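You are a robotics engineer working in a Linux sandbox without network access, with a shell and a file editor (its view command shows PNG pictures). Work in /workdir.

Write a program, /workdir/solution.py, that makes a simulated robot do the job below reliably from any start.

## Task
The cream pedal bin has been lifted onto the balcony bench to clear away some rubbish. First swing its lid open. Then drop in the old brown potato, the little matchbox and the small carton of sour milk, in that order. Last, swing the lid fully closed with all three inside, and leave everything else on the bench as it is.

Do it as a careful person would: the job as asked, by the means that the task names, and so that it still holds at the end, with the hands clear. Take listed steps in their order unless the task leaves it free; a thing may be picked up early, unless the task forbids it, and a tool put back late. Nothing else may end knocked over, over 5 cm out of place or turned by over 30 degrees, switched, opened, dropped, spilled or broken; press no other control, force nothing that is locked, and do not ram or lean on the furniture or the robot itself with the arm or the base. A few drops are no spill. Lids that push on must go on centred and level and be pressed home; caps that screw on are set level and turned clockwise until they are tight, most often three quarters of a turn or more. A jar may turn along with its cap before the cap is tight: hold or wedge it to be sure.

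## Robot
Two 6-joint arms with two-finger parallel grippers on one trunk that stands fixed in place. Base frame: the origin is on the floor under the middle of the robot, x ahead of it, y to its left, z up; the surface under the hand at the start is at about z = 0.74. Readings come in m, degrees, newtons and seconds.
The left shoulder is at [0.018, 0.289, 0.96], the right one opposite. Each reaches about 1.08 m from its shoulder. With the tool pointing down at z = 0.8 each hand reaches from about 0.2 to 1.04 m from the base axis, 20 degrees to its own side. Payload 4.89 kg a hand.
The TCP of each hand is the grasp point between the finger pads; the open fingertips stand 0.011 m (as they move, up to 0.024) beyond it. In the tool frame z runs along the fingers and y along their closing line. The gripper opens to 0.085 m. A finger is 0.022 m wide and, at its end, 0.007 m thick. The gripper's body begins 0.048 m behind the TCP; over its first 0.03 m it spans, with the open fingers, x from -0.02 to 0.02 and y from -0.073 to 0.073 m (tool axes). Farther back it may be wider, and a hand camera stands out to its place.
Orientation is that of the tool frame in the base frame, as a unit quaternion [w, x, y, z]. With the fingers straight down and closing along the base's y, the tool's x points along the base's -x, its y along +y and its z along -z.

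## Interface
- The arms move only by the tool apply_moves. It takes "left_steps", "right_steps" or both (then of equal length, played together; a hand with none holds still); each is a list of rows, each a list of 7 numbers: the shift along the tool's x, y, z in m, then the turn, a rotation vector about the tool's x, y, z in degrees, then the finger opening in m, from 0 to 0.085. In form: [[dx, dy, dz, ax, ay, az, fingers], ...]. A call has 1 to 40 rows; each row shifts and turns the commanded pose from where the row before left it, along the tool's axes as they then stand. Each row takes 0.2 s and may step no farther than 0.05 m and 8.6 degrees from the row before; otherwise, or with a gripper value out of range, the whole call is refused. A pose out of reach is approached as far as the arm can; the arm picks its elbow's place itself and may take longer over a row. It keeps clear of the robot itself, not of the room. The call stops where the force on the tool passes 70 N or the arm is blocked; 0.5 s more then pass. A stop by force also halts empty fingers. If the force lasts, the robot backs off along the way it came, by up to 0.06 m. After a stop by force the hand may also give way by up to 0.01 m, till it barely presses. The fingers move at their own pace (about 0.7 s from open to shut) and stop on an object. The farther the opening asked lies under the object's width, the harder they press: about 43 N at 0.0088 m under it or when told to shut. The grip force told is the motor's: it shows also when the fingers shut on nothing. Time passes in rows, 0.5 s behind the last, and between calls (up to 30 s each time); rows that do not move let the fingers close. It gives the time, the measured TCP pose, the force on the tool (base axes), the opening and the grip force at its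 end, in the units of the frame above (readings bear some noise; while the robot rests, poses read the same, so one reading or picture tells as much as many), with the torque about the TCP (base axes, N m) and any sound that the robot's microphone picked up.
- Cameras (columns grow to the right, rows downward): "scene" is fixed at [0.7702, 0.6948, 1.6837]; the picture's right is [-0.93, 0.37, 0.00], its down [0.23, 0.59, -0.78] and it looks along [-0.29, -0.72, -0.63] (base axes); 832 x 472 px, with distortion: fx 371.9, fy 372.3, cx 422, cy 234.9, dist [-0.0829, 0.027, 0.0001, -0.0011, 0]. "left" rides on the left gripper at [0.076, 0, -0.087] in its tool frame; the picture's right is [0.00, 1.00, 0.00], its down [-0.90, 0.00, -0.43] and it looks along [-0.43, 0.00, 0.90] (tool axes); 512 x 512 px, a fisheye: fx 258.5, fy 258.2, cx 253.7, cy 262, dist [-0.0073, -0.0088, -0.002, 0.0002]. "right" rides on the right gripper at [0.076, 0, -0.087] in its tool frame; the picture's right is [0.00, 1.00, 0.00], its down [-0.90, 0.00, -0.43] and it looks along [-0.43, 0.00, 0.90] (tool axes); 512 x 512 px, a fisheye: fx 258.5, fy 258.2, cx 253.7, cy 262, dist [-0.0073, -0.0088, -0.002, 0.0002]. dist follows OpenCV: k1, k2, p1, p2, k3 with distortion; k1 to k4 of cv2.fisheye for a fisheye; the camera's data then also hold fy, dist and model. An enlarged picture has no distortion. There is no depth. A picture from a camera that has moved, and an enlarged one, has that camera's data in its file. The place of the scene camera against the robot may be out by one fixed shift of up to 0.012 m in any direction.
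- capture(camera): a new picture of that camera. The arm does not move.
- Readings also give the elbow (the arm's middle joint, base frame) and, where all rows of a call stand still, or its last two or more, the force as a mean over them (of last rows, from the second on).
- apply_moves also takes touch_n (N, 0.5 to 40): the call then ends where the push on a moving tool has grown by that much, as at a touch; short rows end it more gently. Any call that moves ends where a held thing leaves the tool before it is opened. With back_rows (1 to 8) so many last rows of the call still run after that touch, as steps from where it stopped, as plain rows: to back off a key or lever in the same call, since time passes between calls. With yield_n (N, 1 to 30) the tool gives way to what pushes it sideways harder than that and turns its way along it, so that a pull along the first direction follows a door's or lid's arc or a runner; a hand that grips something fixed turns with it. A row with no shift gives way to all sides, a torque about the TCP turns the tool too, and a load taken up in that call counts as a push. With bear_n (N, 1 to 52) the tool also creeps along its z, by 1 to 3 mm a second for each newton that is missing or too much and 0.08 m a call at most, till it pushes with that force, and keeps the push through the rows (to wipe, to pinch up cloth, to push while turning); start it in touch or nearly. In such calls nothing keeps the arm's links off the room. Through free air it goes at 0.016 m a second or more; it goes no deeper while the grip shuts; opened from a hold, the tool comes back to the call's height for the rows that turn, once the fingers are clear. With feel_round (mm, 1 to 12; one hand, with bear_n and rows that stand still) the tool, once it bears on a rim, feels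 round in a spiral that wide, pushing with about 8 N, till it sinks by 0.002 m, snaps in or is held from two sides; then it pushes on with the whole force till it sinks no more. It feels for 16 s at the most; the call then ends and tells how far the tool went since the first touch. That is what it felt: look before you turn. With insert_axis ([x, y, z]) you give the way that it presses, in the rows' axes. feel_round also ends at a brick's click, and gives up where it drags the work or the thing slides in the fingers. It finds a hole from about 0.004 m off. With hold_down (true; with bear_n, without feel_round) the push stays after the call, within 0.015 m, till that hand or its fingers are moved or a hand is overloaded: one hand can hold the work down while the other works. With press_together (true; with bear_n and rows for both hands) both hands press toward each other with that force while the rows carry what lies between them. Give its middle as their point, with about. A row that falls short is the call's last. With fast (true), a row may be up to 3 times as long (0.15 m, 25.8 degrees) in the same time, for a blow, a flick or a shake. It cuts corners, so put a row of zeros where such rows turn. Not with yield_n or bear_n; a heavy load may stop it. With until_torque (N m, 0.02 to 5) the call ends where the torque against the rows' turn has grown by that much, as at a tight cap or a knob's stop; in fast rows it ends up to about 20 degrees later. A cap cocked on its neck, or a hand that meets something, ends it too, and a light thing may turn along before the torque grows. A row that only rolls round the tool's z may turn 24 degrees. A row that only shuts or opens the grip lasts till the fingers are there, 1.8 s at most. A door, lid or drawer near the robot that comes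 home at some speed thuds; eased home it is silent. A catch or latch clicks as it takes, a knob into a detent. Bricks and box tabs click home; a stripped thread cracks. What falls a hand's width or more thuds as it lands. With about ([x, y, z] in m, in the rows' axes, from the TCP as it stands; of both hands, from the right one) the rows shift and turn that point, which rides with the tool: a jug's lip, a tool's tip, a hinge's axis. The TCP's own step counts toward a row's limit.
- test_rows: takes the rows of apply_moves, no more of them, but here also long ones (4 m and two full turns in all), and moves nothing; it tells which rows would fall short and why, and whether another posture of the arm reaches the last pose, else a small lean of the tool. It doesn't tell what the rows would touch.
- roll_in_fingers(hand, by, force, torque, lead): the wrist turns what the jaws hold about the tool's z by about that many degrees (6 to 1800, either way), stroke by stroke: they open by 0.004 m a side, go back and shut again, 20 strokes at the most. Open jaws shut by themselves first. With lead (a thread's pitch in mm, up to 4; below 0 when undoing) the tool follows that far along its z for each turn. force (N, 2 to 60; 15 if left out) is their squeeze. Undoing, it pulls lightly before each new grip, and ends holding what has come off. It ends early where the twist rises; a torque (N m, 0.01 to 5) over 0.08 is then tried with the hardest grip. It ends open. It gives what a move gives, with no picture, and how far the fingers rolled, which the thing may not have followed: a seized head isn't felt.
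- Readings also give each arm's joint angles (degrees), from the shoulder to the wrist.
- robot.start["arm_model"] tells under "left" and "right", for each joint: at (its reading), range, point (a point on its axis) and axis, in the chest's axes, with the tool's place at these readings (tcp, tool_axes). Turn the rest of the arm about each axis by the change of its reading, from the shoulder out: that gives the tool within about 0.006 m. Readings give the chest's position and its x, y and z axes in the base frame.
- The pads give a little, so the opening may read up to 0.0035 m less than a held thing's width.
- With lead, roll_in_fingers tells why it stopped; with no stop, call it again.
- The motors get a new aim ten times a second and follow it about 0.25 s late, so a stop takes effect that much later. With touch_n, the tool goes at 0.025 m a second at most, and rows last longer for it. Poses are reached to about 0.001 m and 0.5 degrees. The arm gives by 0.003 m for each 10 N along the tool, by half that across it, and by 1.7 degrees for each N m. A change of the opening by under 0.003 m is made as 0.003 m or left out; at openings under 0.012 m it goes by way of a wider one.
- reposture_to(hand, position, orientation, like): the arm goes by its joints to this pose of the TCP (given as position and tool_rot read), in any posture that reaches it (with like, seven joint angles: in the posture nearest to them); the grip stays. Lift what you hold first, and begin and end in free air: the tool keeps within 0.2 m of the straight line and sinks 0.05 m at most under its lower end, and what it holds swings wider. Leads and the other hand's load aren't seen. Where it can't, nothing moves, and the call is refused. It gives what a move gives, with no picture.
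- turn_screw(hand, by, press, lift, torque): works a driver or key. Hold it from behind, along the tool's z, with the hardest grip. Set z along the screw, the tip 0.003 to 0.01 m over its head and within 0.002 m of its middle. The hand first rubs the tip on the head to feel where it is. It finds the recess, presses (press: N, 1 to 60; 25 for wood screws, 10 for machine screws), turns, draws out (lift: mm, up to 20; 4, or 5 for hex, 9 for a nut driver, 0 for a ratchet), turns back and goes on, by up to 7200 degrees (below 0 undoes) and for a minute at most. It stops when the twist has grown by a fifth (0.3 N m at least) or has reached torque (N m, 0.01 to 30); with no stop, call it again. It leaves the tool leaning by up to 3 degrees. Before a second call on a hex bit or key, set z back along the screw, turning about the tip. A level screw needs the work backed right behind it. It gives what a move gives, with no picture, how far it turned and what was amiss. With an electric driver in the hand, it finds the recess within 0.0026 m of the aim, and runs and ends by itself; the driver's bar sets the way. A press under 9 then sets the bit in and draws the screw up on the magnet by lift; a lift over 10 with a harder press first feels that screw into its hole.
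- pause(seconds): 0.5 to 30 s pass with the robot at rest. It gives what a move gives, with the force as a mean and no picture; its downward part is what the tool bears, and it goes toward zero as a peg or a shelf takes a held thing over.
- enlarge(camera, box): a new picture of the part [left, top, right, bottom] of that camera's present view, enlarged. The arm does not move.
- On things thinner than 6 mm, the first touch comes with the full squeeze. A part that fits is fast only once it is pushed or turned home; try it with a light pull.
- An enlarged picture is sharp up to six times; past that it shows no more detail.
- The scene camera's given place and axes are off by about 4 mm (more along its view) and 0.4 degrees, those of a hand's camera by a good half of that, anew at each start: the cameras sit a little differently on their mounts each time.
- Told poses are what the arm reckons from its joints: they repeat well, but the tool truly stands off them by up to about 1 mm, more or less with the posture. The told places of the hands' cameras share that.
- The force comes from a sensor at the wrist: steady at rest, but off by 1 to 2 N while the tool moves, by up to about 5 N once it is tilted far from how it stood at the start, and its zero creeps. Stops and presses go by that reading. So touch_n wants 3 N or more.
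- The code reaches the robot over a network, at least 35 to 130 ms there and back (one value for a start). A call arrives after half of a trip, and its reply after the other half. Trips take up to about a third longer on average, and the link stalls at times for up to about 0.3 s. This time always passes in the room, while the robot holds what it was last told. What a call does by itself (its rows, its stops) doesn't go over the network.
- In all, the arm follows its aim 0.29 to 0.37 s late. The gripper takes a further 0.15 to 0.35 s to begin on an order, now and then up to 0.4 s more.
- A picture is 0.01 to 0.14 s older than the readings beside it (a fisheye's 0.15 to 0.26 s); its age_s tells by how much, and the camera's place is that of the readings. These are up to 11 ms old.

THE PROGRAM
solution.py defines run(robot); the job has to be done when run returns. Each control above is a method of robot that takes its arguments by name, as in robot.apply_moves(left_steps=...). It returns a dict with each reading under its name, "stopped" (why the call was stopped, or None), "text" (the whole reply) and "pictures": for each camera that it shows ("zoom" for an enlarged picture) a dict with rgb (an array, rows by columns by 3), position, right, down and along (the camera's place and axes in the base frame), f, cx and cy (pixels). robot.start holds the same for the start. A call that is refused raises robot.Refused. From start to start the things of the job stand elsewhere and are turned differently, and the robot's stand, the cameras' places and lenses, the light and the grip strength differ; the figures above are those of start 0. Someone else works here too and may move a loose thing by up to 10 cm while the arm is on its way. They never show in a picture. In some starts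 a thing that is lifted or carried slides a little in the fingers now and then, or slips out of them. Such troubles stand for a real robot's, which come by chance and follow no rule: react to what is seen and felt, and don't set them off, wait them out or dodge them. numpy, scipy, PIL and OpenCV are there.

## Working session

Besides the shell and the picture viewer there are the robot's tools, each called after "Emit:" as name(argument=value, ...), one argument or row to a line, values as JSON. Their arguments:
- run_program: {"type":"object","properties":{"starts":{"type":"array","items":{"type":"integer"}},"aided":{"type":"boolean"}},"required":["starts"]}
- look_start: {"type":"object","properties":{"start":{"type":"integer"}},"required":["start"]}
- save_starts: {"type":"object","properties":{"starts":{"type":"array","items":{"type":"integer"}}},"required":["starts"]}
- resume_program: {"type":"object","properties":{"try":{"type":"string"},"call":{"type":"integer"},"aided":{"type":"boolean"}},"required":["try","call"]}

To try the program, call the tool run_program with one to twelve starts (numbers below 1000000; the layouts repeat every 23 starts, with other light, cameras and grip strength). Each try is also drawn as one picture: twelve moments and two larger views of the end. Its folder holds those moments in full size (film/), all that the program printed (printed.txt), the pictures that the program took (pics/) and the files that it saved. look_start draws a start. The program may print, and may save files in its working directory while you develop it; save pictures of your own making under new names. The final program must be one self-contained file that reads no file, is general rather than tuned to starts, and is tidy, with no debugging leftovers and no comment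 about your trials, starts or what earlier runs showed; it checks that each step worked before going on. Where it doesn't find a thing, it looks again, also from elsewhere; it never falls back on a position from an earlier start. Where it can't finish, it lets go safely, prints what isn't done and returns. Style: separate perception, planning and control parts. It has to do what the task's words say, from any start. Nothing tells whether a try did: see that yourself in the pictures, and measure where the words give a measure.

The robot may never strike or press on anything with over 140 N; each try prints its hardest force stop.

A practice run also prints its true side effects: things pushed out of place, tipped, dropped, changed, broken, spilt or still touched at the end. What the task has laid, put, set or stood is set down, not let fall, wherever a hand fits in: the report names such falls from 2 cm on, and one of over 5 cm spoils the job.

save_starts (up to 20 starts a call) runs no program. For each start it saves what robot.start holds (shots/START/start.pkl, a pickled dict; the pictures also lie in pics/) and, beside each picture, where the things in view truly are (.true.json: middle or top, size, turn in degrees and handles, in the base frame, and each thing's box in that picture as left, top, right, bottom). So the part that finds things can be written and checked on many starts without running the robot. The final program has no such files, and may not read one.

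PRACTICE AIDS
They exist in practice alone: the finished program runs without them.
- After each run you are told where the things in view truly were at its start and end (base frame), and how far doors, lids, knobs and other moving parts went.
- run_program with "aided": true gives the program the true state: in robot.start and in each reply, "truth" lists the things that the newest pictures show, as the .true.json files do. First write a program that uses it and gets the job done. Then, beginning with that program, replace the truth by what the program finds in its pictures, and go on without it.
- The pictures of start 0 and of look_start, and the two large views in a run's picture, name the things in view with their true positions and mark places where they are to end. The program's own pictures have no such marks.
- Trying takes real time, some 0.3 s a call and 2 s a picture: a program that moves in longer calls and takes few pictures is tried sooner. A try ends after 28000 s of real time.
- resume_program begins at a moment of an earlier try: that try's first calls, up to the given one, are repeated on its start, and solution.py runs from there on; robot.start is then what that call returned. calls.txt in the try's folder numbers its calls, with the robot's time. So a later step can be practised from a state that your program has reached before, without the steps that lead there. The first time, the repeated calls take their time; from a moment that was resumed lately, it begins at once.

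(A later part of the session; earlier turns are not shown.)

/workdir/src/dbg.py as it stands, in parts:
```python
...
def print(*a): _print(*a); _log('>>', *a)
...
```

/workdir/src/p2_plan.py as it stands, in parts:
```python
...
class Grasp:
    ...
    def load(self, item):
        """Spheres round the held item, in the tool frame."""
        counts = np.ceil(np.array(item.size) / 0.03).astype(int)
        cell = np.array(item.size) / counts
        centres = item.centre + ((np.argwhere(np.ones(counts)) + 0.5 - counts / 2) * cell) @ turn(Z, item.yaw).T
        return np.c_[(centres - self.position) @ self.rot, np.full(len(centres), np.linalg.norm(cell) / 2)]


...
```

View /workdir/view/verify_a.png

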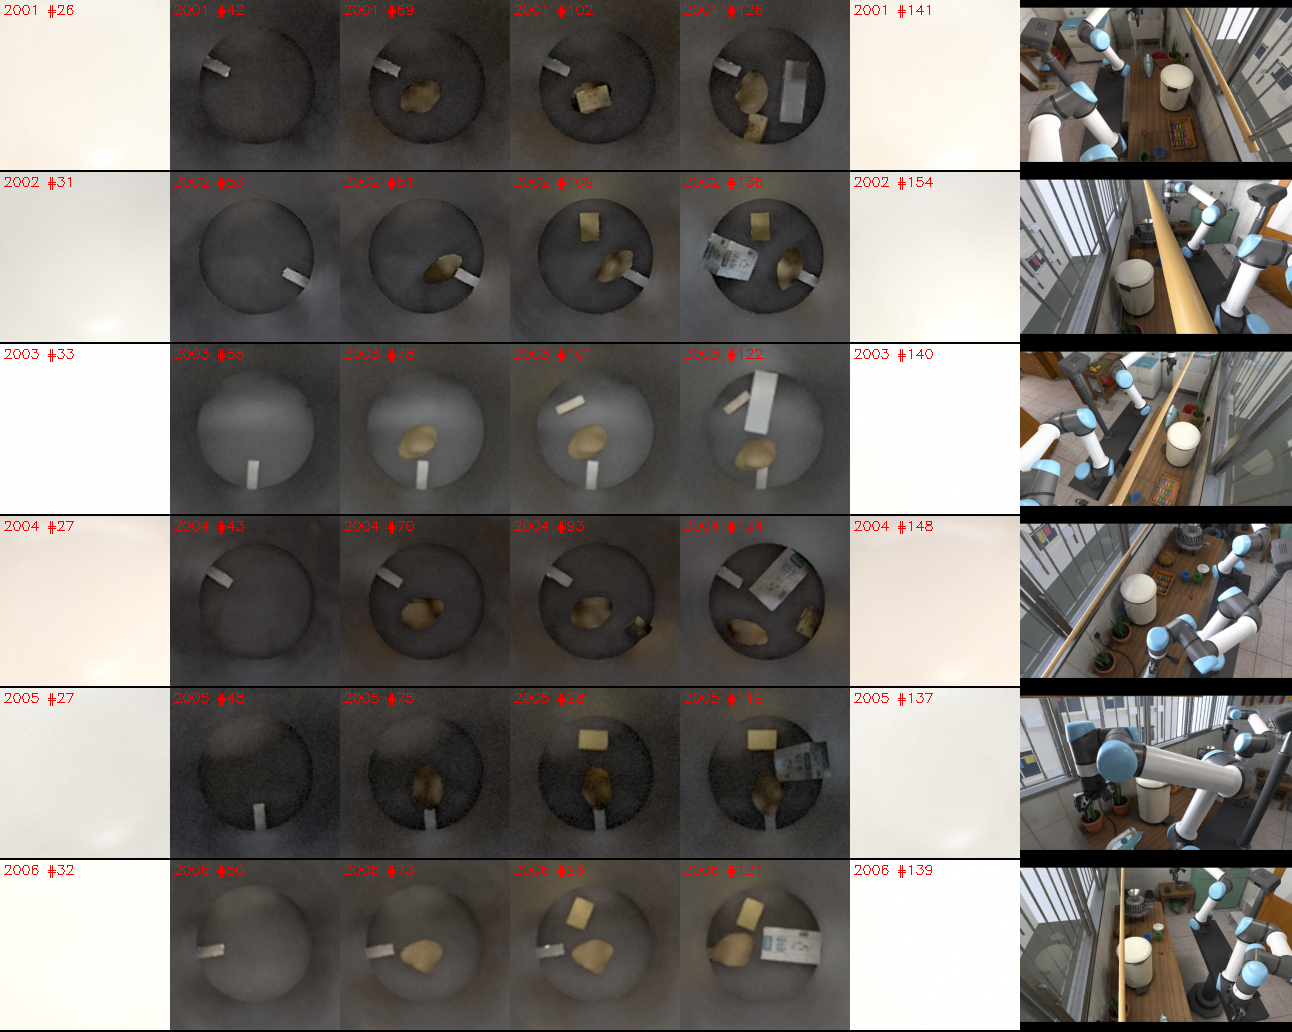

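View /workdir/view/verify.png

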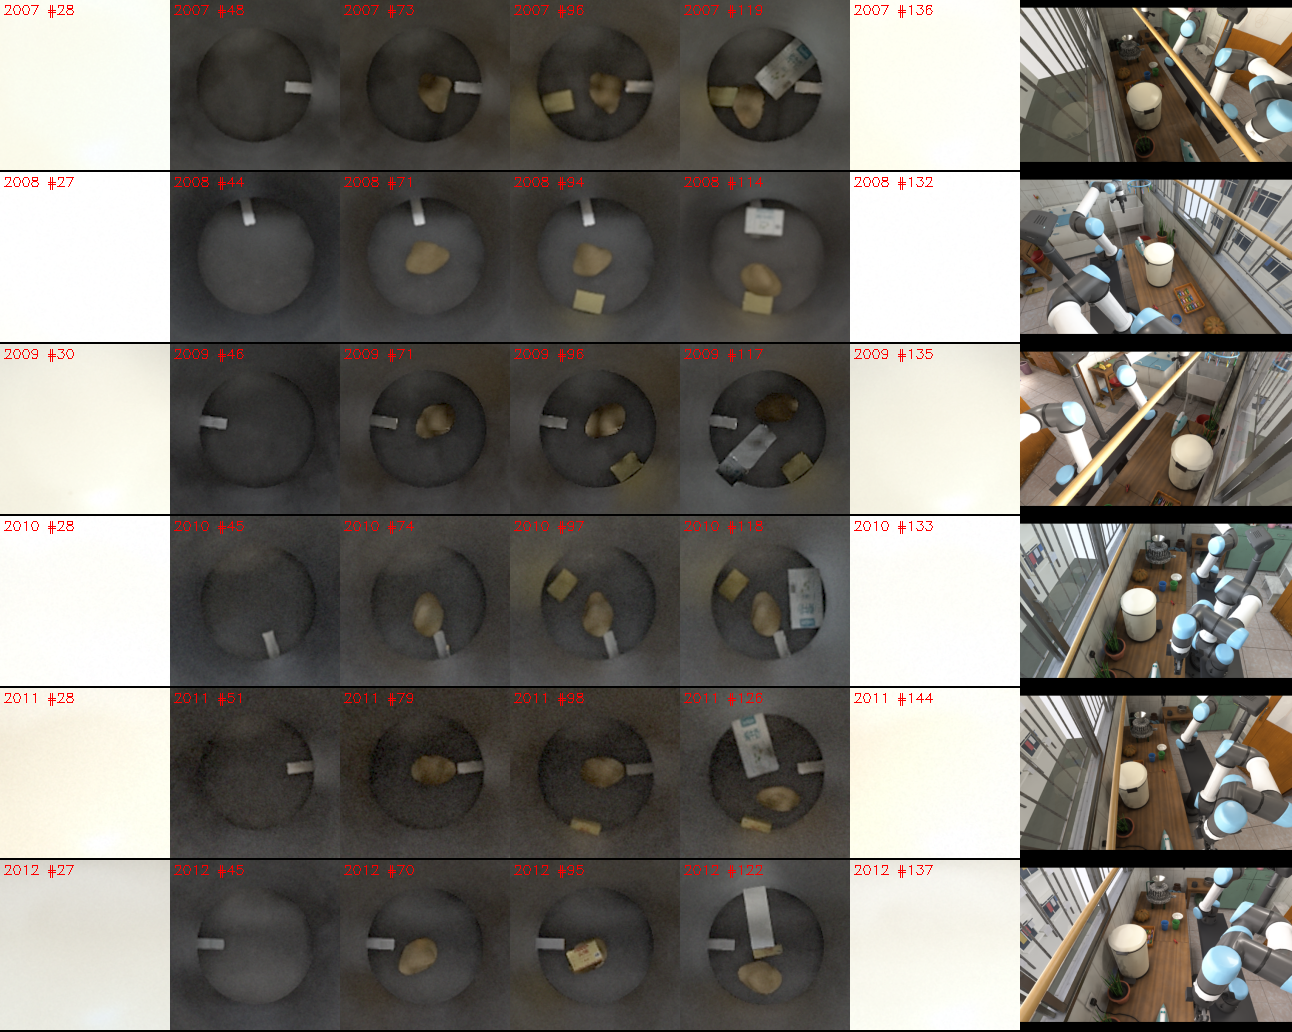

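Emit:
run_program(
  starts=[2013,2014,2015,2016,2017,2018,2019,2020,2021,2022,2023],
  aided=false,
)

```text
start 2013: the program ran to its end; ended at 381 s after 105 calls; force stops 0; side effects: none; picture: runs/029_start2013/film.png
truly, at the start (base frame, m): pedal bin lid middle [0.612, 0.108, 1.103], turned to -0.0 degrees (shut 0.0, open 94.0); potato middle [0.349, 0.012, 0.766], turned 72.0 degrees; pedal bin middle [0.612, 0.107, 0.912], turned -164.0 degrees; matches box middle [0.59, 0.314, 0.748], turned -22.0 degrees; milk box middle [0.428, -0.235, 0.795], turned -67.0 degrees
truly, at the end (base frame, m): pedal bin lid middle [0.612, 0.108, 1.103], turned to -0.0 degrees (shut 0.0, open 94.0); pedal bin middle [0.612, 0.107, 0.912], turned -164.0 degrees; stone bean mill runner stone middle [0.6, -0.75, 0.941], turned to 0.0 degrees (shut 0.0, open 360.0); iron heat dial middle [0.48, 0.595, 0.819], turned to 0.0 degrees (shut 0.0, open 270.0)
truly, parts that move: pedal bin lid turns from 0 (shut) to 94 (open) degrees: -0 at the start, -0 to 94 on the way, -0 at the end; peg ring fifth ring peg turns from 0 (shut) to 24 (open) degrees: -0 at the start, -0 to -0 on the way, -0 at the end; peg ring sixth ring peg turns from 0 (shut) to 24 (open) degrees: -0 at the start, -0 to -0 on the way, -0 at the end; iron heat dial turns from 0 (shut) to 270 (open) degrees: 0 at the start, 0 to 0 on the way, 0 at the end; stone bean mill runner stone turns from 0 (shut) to 360 (open) degrees: 0 at the start, 0 to 0 on the way, 0 at the end; pedal turns from 0 (shut) to 6 (open) degrees: -0 at the start, -0 to -0 on the way, -0 at the end
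Done: all three are in the bin and its lid is shut.

start 2014: the program ran to its end; ended at 371 s after 104 calls; force stops 0; side effects: none; picture: runs/029_start2014/film.png
truly, at the start (base frame, m): pedal bin lid middle [0.648, 0.122, 1.103], turned to -0.0 degrees (shut 0.0, open 94.0); potato middle [0.345, 0.023, 0.766], turned -67.0 degrees; pedal bin middle [0.647, 0.122, 0.912], turned 78.0 degrees; matches box middle [0.414, 0.296, 0.748], turned -38.0 degrees; milk box middle [0.421, -0.283, 0.795], turned 141.0 degrees
truly, at the end (base frame, m): pedal bin lid middle [0.648, 0.122, 1.103], turned to -0.0 degrees (shut 0.0, open 94.0); pedal bin middle [0.647, 0.122, 0.912], turned 78.0 degrees; peg ring fifth ring peg middle [0.504, 0.92, 1.305], turned to -0.0 degrees (shut 0.0, open 24.0); stone bean mill runner stone middle [0.55, -0.8, 0.941], turned to 0.0 degrees (shut 0.0, open 360.0); peg ring seventh ring peg middle [0.668, 0.914, 1.305], turned to -0.0 degrees (shut 0.0, open 24.0)
truly, parts that move: pedal bin lid turns from 0 (shut) to 94 (open) degrees: -0 at the start, -0 to 94 on the way, -0 at the end; peg ring fifth ring peg turns from 0 (shut) to 24 (open) degrees: -0 at the start, -0 to -0 on the way, -0 at the end; peg ring sixth ring peg turns from 0 (shut) to 24 (open) degrees: -0 at the start, -0 to -0 on the way, -0 at the end; peg ring seventh ring peg turns from 0 (shut) to 24 (open) degrees: -0 at the start, -0 to -0 on the way, -0 at the end; iron heat dial turns from 0 (shut) to 270 (open) degrees: 0 at the start, 0 to 0 on the way, 0 at the end; stone bean mill runner stone turns from 0 (shut) to 360 (open) degrees: 0 at the start, 0 to 0 on the way, 0 at the end; pedal turns from 0 (shut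) to 6 (open) degrees: -0 at the start, -0 to -0 on the way, -0 at the end
Done: all three are in the bin and its lid is shut.

start 2015: the program ran to its end; ended at 454 s after 113 calls; force stops 0; side effects: none; picture: runs/029_start2015/film.png
truly, at the start (base frame, m): pedal bin lid middle [0.673, 0.016, 1.103], turned to -0.0 degrees (shut 0.0, open 94.0); potato middle [0.448, -0.252, 0.766], turned -95.0 degrees; pedal bin middle [0.674, 0.016, 0.912], turned -89.0 degrees; matches box middle [0.455, 0.214, 0.748], turned 105.0 degrees; milk box middle [0.363, -0.123, 0.795], turned -162.0 degrees
truly, at the end (base frame, m): pedal bin lid middle [0.673, 0.016, 1.103], turned to -0.0 degrees (shut 0.0, open 94.0); pedal bin middle [0.674, 0.016, 0.912], turned -89.0 degrees; peg ring fifth ring peg middle [0.503, 0.82, 1.305], turned to -0.0 degrees (shut 0.0, open 24.0); peg ring sixth ring peg middle [0.585, 0.79, 1.305], turned to -0.0 degrees (shut 0.0, open 24.0); peg ring seventh ring peg middle [0.668, 0.814, 1.305], turned to -0.0 degrees (shut 0.0, open 24.0); peg ring middle [0.59, 0.93, 1.457], turned 90.0 degrees
truly, parts that move: pedal bin lid turns from 0 (shut) to 94 (open) degrees: -0 at the start, -0 to 91.2 on the way, -0 at the end; peg ring fifth ring peg turns from 0 (shut) to 24 (open) degrees: -0 at the start, -0 to -0 on the way, -0 at the end; peg ring sixth ring peg turns from 0 (shut) to 24 (open) degrees: -0 at the start, -0 to -0 on the way, -0 at the end; peg ring seventh ring peg turns from 0 (shut) to 24 (open) degrees: -0 at the start, -0 to -0 on the way, -0 at the end; peg ring eighth ring peg turns from 0 (shut) to 24 (open) degrees: -0 at the start, -0 to -0 on the way, -0 at the end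; pedal turns from 0 (shut) to 6 (open) degrees: -0 at the start, -0 to -0 on the way, -0 at the end; second balcony window slides from 0 (shut) to 588 (open) mm: 0 at the start, 0 to 0 on the way, 0 at the end; iron heat dial turns from 0 (shut) to 270 (open) degrees: 0 at the start, 0 to 0 on the way, 0 at the end
Done: all three are in the bin and its lid is shut.

start 2016: the program ran to its end; ended at 337 s after 102 calls; force stops 0; side effects: none; picture: runs/029_start2016/film.png
truly, at the start (base frame, m): pedal bin lid middle [0.465, 0.09, 1.103], turned to -0.0 degrees (shut 0.0, open 94.0); potato middle [0.699, 0.023, 0.766], turned 98.0 degrees; pedal bin middle [0.465, 0.091, 0.912], turned 15.0 degrees; matches box middle [0.72, 0.226, 0.748], turned 178.0 degrees; milk box middle [0.377, -0.191, 0.795], turned 15.0 degrees
truly, at the end (base frame, m): pedal bin lid middle [0.465, 0.09, 1.103], turned to -0.0 degrees (shut 0.0, open 94.0); pedal bin middle [0.465, 0.091, 0.912], turned 15.0 degrees
truly, parts that move: pedal bin lid turns from 0 (shut) to 94 (open) degrees: -0 at the start, -0 to 94 on the way, -0 at the end; peg ring fifth ring peg turns from 0 (shut) to 24 (open) degrees: -0 at the start, -0 to -0 on the way, -0 at the end; peg ring sixth ring peg turns from 0 (shut) to 24 (open) degrees: -0 at the start, -0 to -0 on the way, -0 at the end; stone bean mill runner stone turns from 0 (shut) to 360 (open) degrees: 0 at the start, 0 to 0 on the way, 0 at the end; pedal turns from 0 (shut) to 6 (open) degrees: -0 at the start, -0 to -0 on the way, -0 at the end; iron heat dial turns from 0 (shut) to 270 (open) degrees: 0 at the start, 0 to 0 on the way, 0 at the end
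Done: all three are in the bin and its lid is shut.

start 2017: the program ran to its end; ended at 360 s after 103 calls; force stops 0; side effects: none; picture: runs/029_start2017/film.png
truly, at the start (base frame, m): pedal bin lid middle [0.526, 0.136, 1.103], turned to -0.0 degrees (shut 0.0, open 94.0); potato middle [0.483, -0.134, 0.766], turned 141.0 degrees; pedal bin middle [0.526, 0.137, 0.912], turned -1.0 degrees; matches box middle [0.407, 0.375, 0.748], turned 33.0 degrees; milk box middle [0.358, -0.022, 0.795], turned 102.0 degrees
truly, at the end (base frame, m): pedal bin lid middle [0.526, 0.136, 1.103], turned to -0.0 degrees (shut 0.0, open 94.0); pedal bin middle [0.526, 0.137, 0.912], turned -1.0 degrees; stone bean mill runner stone middle [0.55, -0.75, 0.941], turned to 0.0 degrees (shut 0.0, open 360.0); iron heat dial middle [0.43, 0.595, 0.819], turned to 0.0 degrees (shut 0.0, open 270.0); stone bean mill middle [0.522, -0.758, 0.906], turned -90.0 degrees
truly, parts that move: pedal bin lid turns from 0 (shut) to 94 (open) degrees: -0 at the start, -0 to 94 on the way, -0 at the end; peg ring sixth ring peg turns from 0 (shut) to 24 (open) degrees: -0 at the start, -0 to -0 on the way, -0 at the end; iron heat dial turns from 0 (shut) to 270 (open) degrees: 0 at the start, 0 to 0 on the way, 0 at the end; stone bean mill runner stone turns from 0 (shut) to 360 (open) degrees: 0 at the start, 0 to 0 on the way, 0 at the end; pedal turns from 0 (shut) to 6 (open) degrees: -0 at the start, -0 to -0 on the way, -0 at the end
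Done: all three are in the bin and its lid is shut.

start 2018: the program ran to its end; ended at 467 s after 117 calls; force stops 0; side effects: none; picture: runs/029_start2018/film.png
truly, at the start (base frame, m): pedal bin lid middle [0.671, 0.052, 1.103], turned to -0.0 degrees (shut 0.0, open 94.0); potato middle [0.34, -0.101, 0.766], turned -31.0 degrees; pedal bin middle [0.672, 0.052, 0.912], turned -98.0 degrees; matches box middle [0.601, 0.253, 0.748], turned -178.0 degrees; milk box middle [0.522, -0.255, 0.795], turned 60.0 degrees
truly, at the end (base frame, m): pedal bin lid middle [0.671, 0.053, 1.103], turned to -0.0 degrees (shut 0.0, open 94.0); pedal bin middle [0.672, 0.052, 0.912], turned -98.0 degrees
truly, parts that move: pedal bin lid turns from 0 (shut) to 94 (open) degrees: -0 at the start, -0 to 91.4 on the way, -0 at the end; peg ring fifth ring peg turns from 0 (shut) to 24 (open) degrees: -0 at the start, -0 to -0 on the way, -0 at the end; peg ring sixth ring peg turns from 0 (shut) to 24 (open) degrees: -0 at the start, -0 to -0 on the way, -0 at the end; peg ring seventh ring peg turns from 0 (shut) to 24 (open) degrees: -0 at the start, -0 to -0 on the way, -0 at the end; pedal turns from 0 (shut) to 6 (open) degrees: -0 at the start, -0 to -0 on the way, -0 at the end; iron heat dial turns from 0 (shut) to 270 (open) degrees: 0 at the start, 0 to 0 on the way, 0 at the end; stone bean mill runner stone turns from 0 (shut) to 360 (open) degrees: 0 at the start, 0 to 0 on the way, 0 at the end; peg ring fourth ring peg turns from 0 (shut) to 24 (open) degrees: -0 at the start, -0 to -0 on the way, -0 at the end
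Done: all three are in the bin and its lid is shut.

start 2019: the program ran to its end; ended at 360 s after 101 calls; force stops 0; side effects: none; picture: runs/029_start2019/film.png
truly, at the start (base frame, m): pedal bin lid middle [0.752, 0.124, 1.103], turned to -0.0 degrees (shut 0.0, open 94.0); potato middle [0.475, 0.037, 0.766], turned 122.0 degrees; pedal bin middle [0.753, 0.124, 0.912], turned -77.0 degrees; matches box middle [0.525, 0.304, 0.748], turned -171.0 degrees; milk box middle [0.409, -0.272, 0.795], turned 13.0 degrees
truly, at the end (base frame, m): pedal bin lid middle [0.752, 0.124, 1.103], turned to -0.0 degrees (shut 0.0, open 94.0); pedal bin middle [0.753, 0.124, 0.912], turned -77.0 degrees
truly, parts that move: pedal bin lid turns from 0 (shut) to 94 (open) degrees: -0 at the start, -0 to 94 on the way, -0 at the end; peg ring fifth ring peg turns from 0 (shut) to 24 (open) degrees: -0 at the start, -0 to -0 on the way, -0 at the end; peg ring sixth ring peg turns from 0 (shut) to 24 (open) degrees: -0 at the start, -0 to -0 on the way, -0 at the end; stone bean mill runner stone turns from 0 (shut) to 360 (open) degrees: 0 at the start, 0 to 0 on the way, 0 at the end; pedal turns from 0 (shut) to 6 (open) degrees: -0 at the start, -0 to -0 on the way, -0 at the end; second balcony window slides from 0 (shut) to 588 (open) mm: 0 at the start, 0 to 0 on the way, 0 at the end; iron heat dial turns from 0 (shut) to 270 (open) degrees: 0 at the start, 0 to 0 on the way, 0 at the end
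Done: all three are in the bin and its lid is shut.

start 2020: the program ran to its end; ended at 384 s after 113 calls; force stops 0; side effects: none; picture: runs/029_start2020/film.png
truly, at the start (base frame, m): pedal bin lid middle [0.592, 0.065, 1.103], turned to -0.0 degrees (shut 0.0, open 94.0); potato middle [0.381, -0.048, 0.766], turned -17.0 degrees; pedal bin middle [0.591, 0.065, 0.912], turned 81.0 degrees; matches box middle [0.571, 0.304, 0.748], turned 17.0 degrees; milk box middle [0.492, -0.193, 0.795], turned -47.0 degrees
truly, at the end (base frame, m): pedal bin lid middle [0.592, 0.065, 1.103], turned to -0.0 degrees (shut 0.0, open 94.0); pedal bin middle [0.591, 0.065, 0.912], turned 81.0 degrees; stone bean mill runner stone middle [0.6, -0.8, 0.941], turned to 0.0 degrees (shut 0.0, open 360.0)
truly, parts that move: pedal bin lid turns from 0 (shut) to 94 (open) degrees: -0 at the start, -0 to 91.3 on the way, -0 at the end; peg ring fifth ring peg turns from 0 (shut) to 24 (open) degrees: -0 at the start, -0 to -0 on the way, -0 at the end; peg ring sixth ring peg turns from 0 (shut) to 24 (open) degrees: -0 at the start, -0 to -0 on the way, -0 at the end; stone bean mill runner stone turns from 0 (shut) to 360 (open) degrees: 0 at the start, 0 to 0 on the way, 0 at the end; pedal turns from 0 (shut) to 6 (open) degrees: -0 at the start, -0 to -0 on the way, -0 at the end; iron heat dial turns from 0 (shut) to 270 (open) degrees: 0 at the start, 0 to 0 on the way, 0 at the end
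Done: all three are in the bin and its lid is shut.

start 2021: the program ran to its end; ended at 465 s after 118 calls; force stops 0; side effects: none; picture: runs/029_start2021/film.png
truly, at the start (base frame, m): pedal bin lid middle [0.665, 0.084, 1.103], turned to -0.0 degrees (shut 0.0, open 94.0); potato middle [0.264, -0.263, 0.766], turned 104.0 degrees; pedal bin middle [0.665, 0.085, 0.912], turned -9.0 degrees; matches box middle [0.432, 0.062, 0.748], turned -21.0 degrees; milk box middle [0.359, -0.153, 0.795], turned 142.0 degrees
truly, at the end (base frame, m): pedal bin lid middle [0.665, 0.084, 1.103], turned to -0.0 degrees (shut 0.0, open 94.0); pedal bin middle [0.665, 0.085, 0.912], turned -9.0 degrees; stone bean mill runner stone middle [0.55, -0.85, 0.941], turned to 0.0 degrees (shut 0.0, open 360.0)
truly, parts that move: pedal bin lid turns from 0 (shut) to 94 (open) degrees: -0 at the start, -0 to 94 on the way, -0 at the end; peg ring fifth ring peg turns from 0 (shut) to 24 (open) degrees: -0 at the start, -0 to -0 on the way, -0 at the end; peg ring sixth ring peg turns from 0 (shut) to 24 (open) degrees: -0 at the start, -0 to -0 on the way, -0 at the end; peg ring seventh ring peg turns from 0 (shut) to 24 (open) degrees: -0 at the start, -0 to -0 on the way, -0 at the end; stone bean mill runner stone turns from 0 (shut) to 360 (open) degrees: 0 at the start, 0 to 0 on the way, 0 at the end; pedal turns from 0 (shut) to 6 (open) degrees: -0 at the start, -0 to -0 on the way, -0 at the end
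Done: all three are in the bin and its lid is shut.

start 2022: the program ran to its end; ended at 401 s after 114 calls; force stops 0; side effects: none; picture: runs/029_start2022/film.png
truly, at the start (base frame, m): pedal bin lid middle [0.525, 0.156, 1.103], turned to -0.0 degrees (shut 0.0, open 94.0); potato middle [0.381, -0.061, 0.766], turned 157.0 degrees; pedal bin middle [0.524, 0.156, 0.912], turned 68.0 degrees; matches box middle [0.545, 0.428, 0.748], turned -10.0 degrees; milk box middle [0.428, -0.183, 0.795], turned -131.0 degrees
truly, at the end (base frame, m): pedal bin lid middle [0.525, 0.156, 1.103], turned to -0.0 degrees (shut 0.0, open 94.0); pedal bin middle [0.524, 0.156, 0.912], turned 68.0 degrees; stone bean mill runner stone middle [0.55, -0.75, 0.941], turned to 0.0 degrees (shut 0.0, open 360.0); iron heat dial middle [0.43, 0.595, 0.819], turned to 0.0 degrees (shut 0.0, open 270.0); stone bean mill middle [0.522, -0.758, 0.906], turned -90.0 degrees
truly, parts that move: pedal bin lid turns from 0 (shut) to 94 (open) degrees: -0 at the start, -0 to 90.9 on the way, -0 at the end; peg ring sixth ring peg turns from 0 (shut) to 24 (open) degrees: -0 at the start, -0 to -0 on the way, -0 at the end; iron heat dial turns from 0 (shut) to 270 (open) degrees: 0 at the start, 0 to 0 on the way, 0 at the end; stone bean mill runner stone turns from 0 (shut) to 360 (open) degrees: 0 at the start, 0 to 0 on the way, 0 at the end; pedal turns from 0 (shut) to 6 (open) degrees: -0 at the start, -0 to -0 on the way, -0 at the end
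Done: all three are in the bin and its lid is shut.

start 2023: the program ran to its end; ended at 432 s after 112 calls; force stops 0; side effects: none; picture: runs/029_start2023/film.png
truly, at the start (base frame, m): pedal bin lid middle [0.708, 0.126, 1.103], turned to -0.0 degrees (shut 0.0, open 94.0); potato middle [0.362, 0.052, 0.766], turned -17.0 degrees; pedal bin middle [0.708, 0.127, 0.912], turned -3.0 degrees; matches box middle [0.599, 0.404, 0.748], turned 20.0 degrees; milk box middle [0.473, -0.216, 0.795], turned -132.0 degrees
truly, at the end (base frame, m): pedal bin lid middle [0.708, 0.126, 1.103], turned to -0.0 degrees (shut 0.0, open 94.0); pedal bin middle [0.708, 0.127, 0.912], turned -3.0 degrees; stone bean mill runner stone middle [0.55, -0.8, 0.941], turned to 0.0 degrees (shut 0.0, open 360.0); iron heat dial middle [0.43, 0.545, 0.819], turned to 0.0 degrees (shut 0.0, open 270.0)
truly, parts that move: pedal bin lid turns from 0 (shut) to 94 (open) degrees: -0 at the start, -0 to 94 on the way, -0 at the end; peg ring sixth ring peg turns from 0 (shut) to 24 (open) degrees: -0 at the start, -0 to -0 on the way, -0 at the end; peg ring seventh ring peg turns from 0 (shut) to 24 (open) degrees: -0 at the start, -0 to -0 on the way, -0 at the end; iron heat dial turns from 0 (shut) to 270 (open) degrees: 0 at the start, 0 to 0 on the way, 0 at the end; stone bean mill runner stone turns from 0 (shut) to 360 (open) degrees: 0 at the start, 0 to 0 on the way, 0 at the end; pedal turns from 0 (shut) to 6 (open) degrees: -0 at the start, -0 to -0 on the way, -0 at the end; second balcony window slides from 0 (shut) to 588 (open) mm: 0 at the start, 0 to 0 on the way, 0 at the end
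Done: all three are in the bin and its lid is shut.
```

```bash
cd /workdir && python3 verify.py 029 0 6; cp view/verify.png view/verify_a.png; python3 verify.py 029 6 12; for d in runs/028_* runs/029_*; do echo "$d: $(cat $d/printed.txt | tr '\n' '|')"; done; cmp solution.py final_v2.py && echo same; grep -nE "truth|open\(|pickle|imwrite|DEBUG|dbg|start [0-9]" solution.py
```

```text
runs/028_start2001: Matchbox: it is no longer between the fingers.|Done: all three are in the bin and its lid is shut.|
runs/028_start2002: Done: all three are in the bin and its lid is shut.|
runs/028_start2003: Done: all three are in the bin and its lid is shut.|
runs/028_start2004: Done: all three are in the bin and its lid is shut.|
runs/028_start2005: Done: all three are in the bin and its lid is shut.|
runs/028_start2006: Done: all three are in the bin and its lid is shut.|
runs/028_start2007: Done: all three are in the bin and its lid is shut.|
runs/028_start2008: Done: all three are in the bin and its lid is shut.|
runs/028_start2009: Done: all three are in the bin and its lid is shut.|
runs/028_start2010: Done: all three are in the bin and its lid is shut.|
runs/028_start2011: Done: all three are in the bin and its lid is shut.|
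runs/028_start2012: Done: all three are in the bin and its lid is shut.|
runs/029_start2013: Done: all three are in the bin and its lid is shut.|
runs/029_start2014: Done: all three are in the bin and its lid is shut.|
runs/029_start2015: Done: all three are in the bin and its lid is shut.|
runs/029_start2016: Done: all three are in the bin and its lid is shut.|
runs/029_start2017: Done: all three are in the bin and its lid is shut.|
runs/029_start2018: Done: all three are in the bin and its lid is shut.|
runs/029_start2019: Done: all three are in the bin and its lid is shut.|
runs/029_start2020: Done: all three are in the bin and its lid is shut.|
runs/029_start2021: Done: all three are in the bin and its lid is shut.|
runs/029_start2022: Done: all three are in the bin and its lid is shut.|
runs/029_start2023: Done: all three are in the bin and its lid is shut.|
same
```

View /workdir/view/verify_a.png

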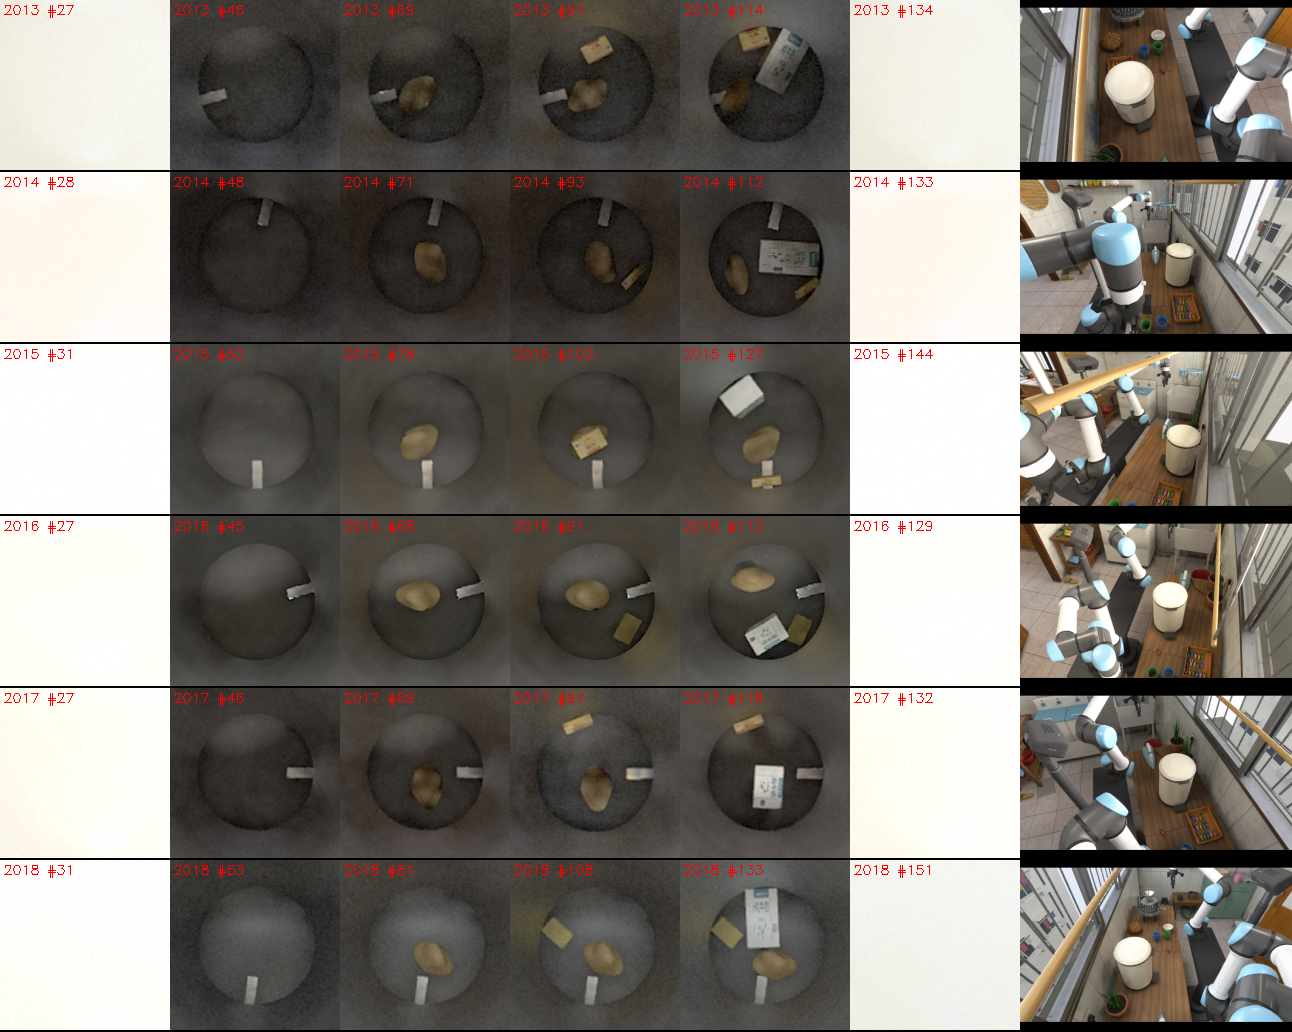

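View /workdir/view/verify.png

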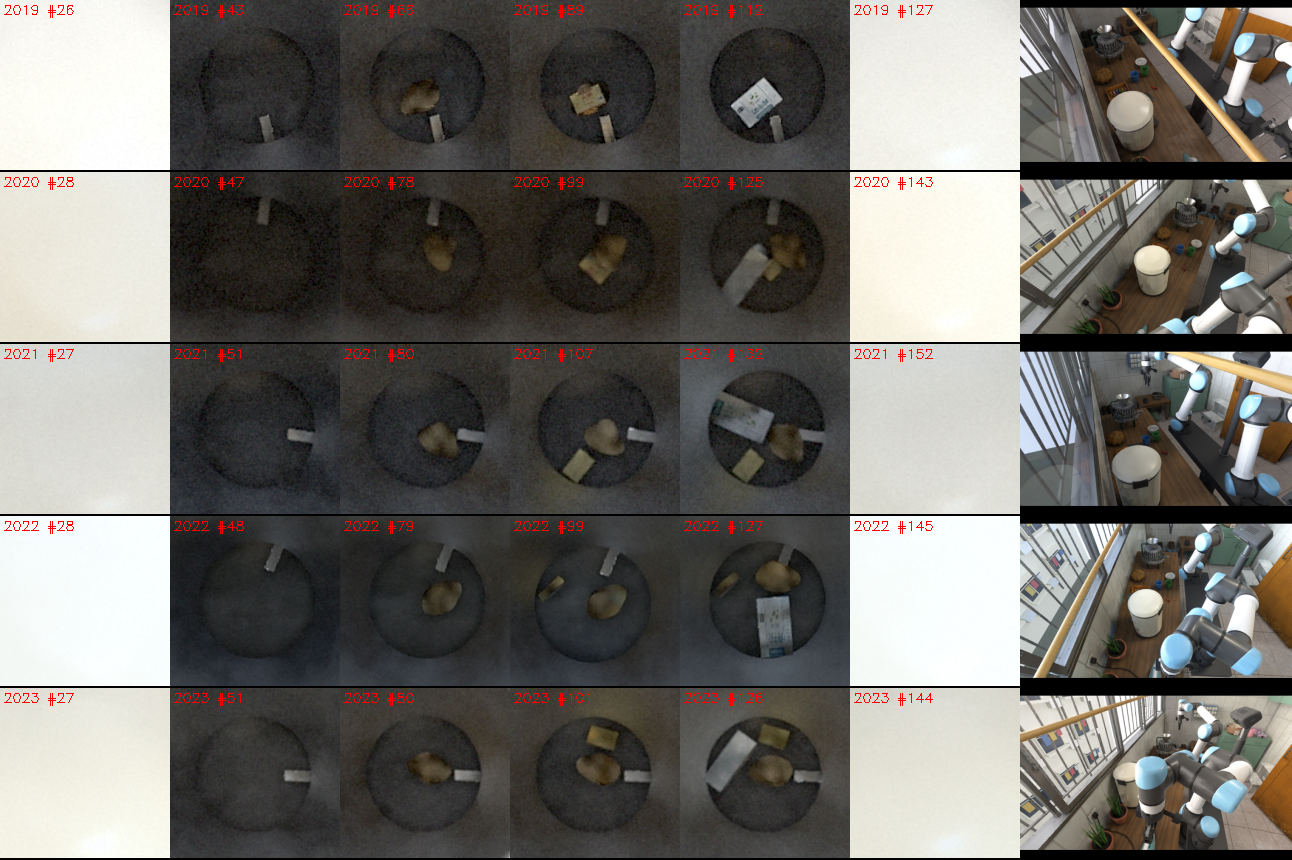

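```bash
cd /workdir && sed -n 50,90p runs/028_start2001/calls.txt | cut -c1-220; grep -n "no longer between" -B22 -A6 solution.py | head -90; ls runs/028_start2001/pics | grep png | sed -n 68,104p | tr '\n' ' '
```

```text
50 155.8 s capture
51 160.3 s apply_moves
52 160.4 s capture
53 167.8 s apply_moves
54 167.9 s capture
55 169.5 s apply_moves
56 175.0 s apply_moves
57 175.1 s capture
58 176.2 s apply_moves
59 178.5 s apply_moves
60 181.5 s apply_moves
61 181.6 s capture
62 186.3 s apply_moves
63 186.4 s capture
64 188.1 s apply_moves
65 193.8 s apply_moves
66 193.9 s capture
67 196.3 s apply_moves
68 198.6 s apply_moves
69 206.5 s apply_moves
70 206.6 s capture
71 212.4 s apply_moves
72 218.1 s apply_moves
73 219.6 s apply_moves
74 222.5 s apply_moves
75 224.6 s pause
76 229.5 s apply_moves
77 229.6 s capture
78 234.1 s apply_moves
79 234.2 s capture
80 243.1 s apply_moves
81 249.8 s apply_moves
82 249.8 s capture
83 251.5 s apply_moves
84 257.2 s apply_moves
85 257.3 s capture
86 259.4 s apply_moves
87 261.8 s apply_moves
88 269.6 s apply_moves
89 275.9 s apply_moves
90 276.0 s capture
1601-            seen = follow_item(item, self.view(hand), self.bin, self.edge)
1602-            if seen is None and unconfirmed and item.match > SURE_MATCH and item.lies_like(unconfirmed, 2.0):
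1603-                seen = item                     # two surveys agree on it
1604-            self.items[kind], unconfirmed = seen, item
1605-            if seen is None or not seen.lies_like(item, min(1 + 0.4 * attempt, 2.0)):
1606-                continue
1607-            grasp = replace(grasp, position=grasp.position + seen.centre - item.centre)
1608-            try:
1609-                if not isinstance(grasp, Drag):
1610-                    self.take(hand, grasp, seen, look_again=len(failed) < 3)
1611-                    return hand
1612-                self.drag(hand, grasp, seen)
1613-            except Trouble as trouble:
1614-                print(f"{kind.name.capitalize()}: {trouble}.")
1615-                failed.append(grasp.rot)
1616-        raise Trouble(f"the {kind.name} could not be picked up")
1617-
1618-    def take(self, hand, grasp, item, look_again):
1619-        try:
1620-            check(hand.straight(grasp.standoff, grasp.rot))
1621-            check(hand.straight(grasp.position, grasp.rot, step=0.005, touch_n=5))
1622-            if look_again and not still_lies_there(item, self.view(hand), self.bin, self.edge):
1623:                raise Trouble("it is no longer between the fingers")
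1624-            if not hand.grip(grasp.width, item.kind.squeeze):
1625-                raise Trouble("the fingers missed it")
1626-        except Trouble:
1627-            hand.set_jaws(grasp.opening)
1628-            hand.straight(grasp.standoff, grasp.rot, step=0.02)
1629-            raise
```

```bash
cd /workdir && ls runs/028_start2001/pics | grep png | tr '\n' ' '; python3 - <<'E'
import glob,json,cv2,numpy as np
P=[(f,json.load(open(f))) for f in sorted(glob.glob('runs/028_start2001/pics/*.json')) if 'scene' not in f]
sel=[(f,c) for f,c in P if 72<=int(f.split('/')[-1][:3])<=98 and c['position'][2]<1.15]
for f,c in sel: print(f,np.round(c['position'],3))
ims=[]
for f,c in sel:
    im=cv2.resize(cv2.imread(f[:-4]+'png'),(300,300),interpolation=cv2.INTER_AREA); cv2.putText(im,f.split('/')[-1][:-5],(3,14),0,.5,(0,0,255),1); ims.append(im)
while len(ims)%4: ims.append(np.zeros_like(ims[0]))
cv2.imwrite('view/regrasp.png',np.vstack([np.hstack(ims[i:i+4]) for i in range(0,len(ims),4)]))
E
```

```text
000_left.png 000_right.png 000_scene.png 004_right.png 007_right.png 009_right.png 012_right.png 015_left.png 018_left.png 020_left.png 023_left.png 026_left.png 039_left.png 042_left.png 046_left.png 049_left.png 053_left.png 058_left.png 067_left.png 069_left.png 072_left.png 075_left.png 080_left.png 082_left.png 086_left.png 091_left.png 100_left.png 102_left.png 106_left.png 110_left.png 116_left.png 124_left.png 126_left.png 138_left.png 141_left.png runs/028_start2001/pics/072_left.json [0.465 0.278 0.963]
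runs/028_start2001/pics/075_left.json [0.467 0.282 0.852]
runs/028_start2001/pics/080_left.json [0.394 0.258 0.922]
runs/028_start2001/pics/082_left.json [0.462 0.344 0.959]
runs/028_start2001/pics/086_left.json [0.466 0.342 0.849]
```

View /workdir/view/regrasp.png

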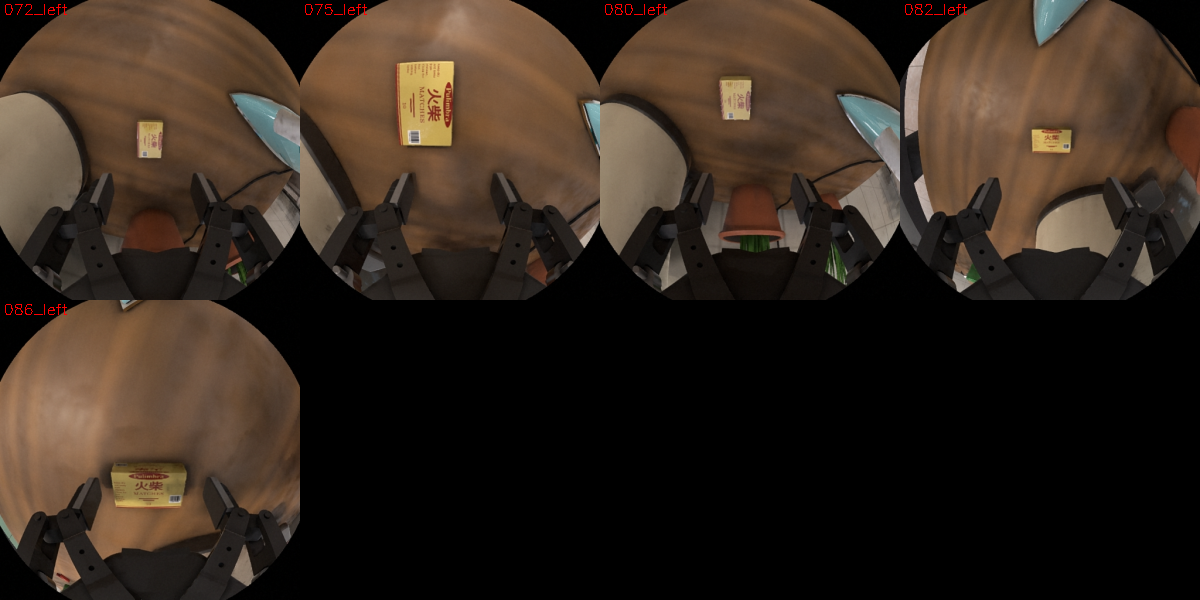

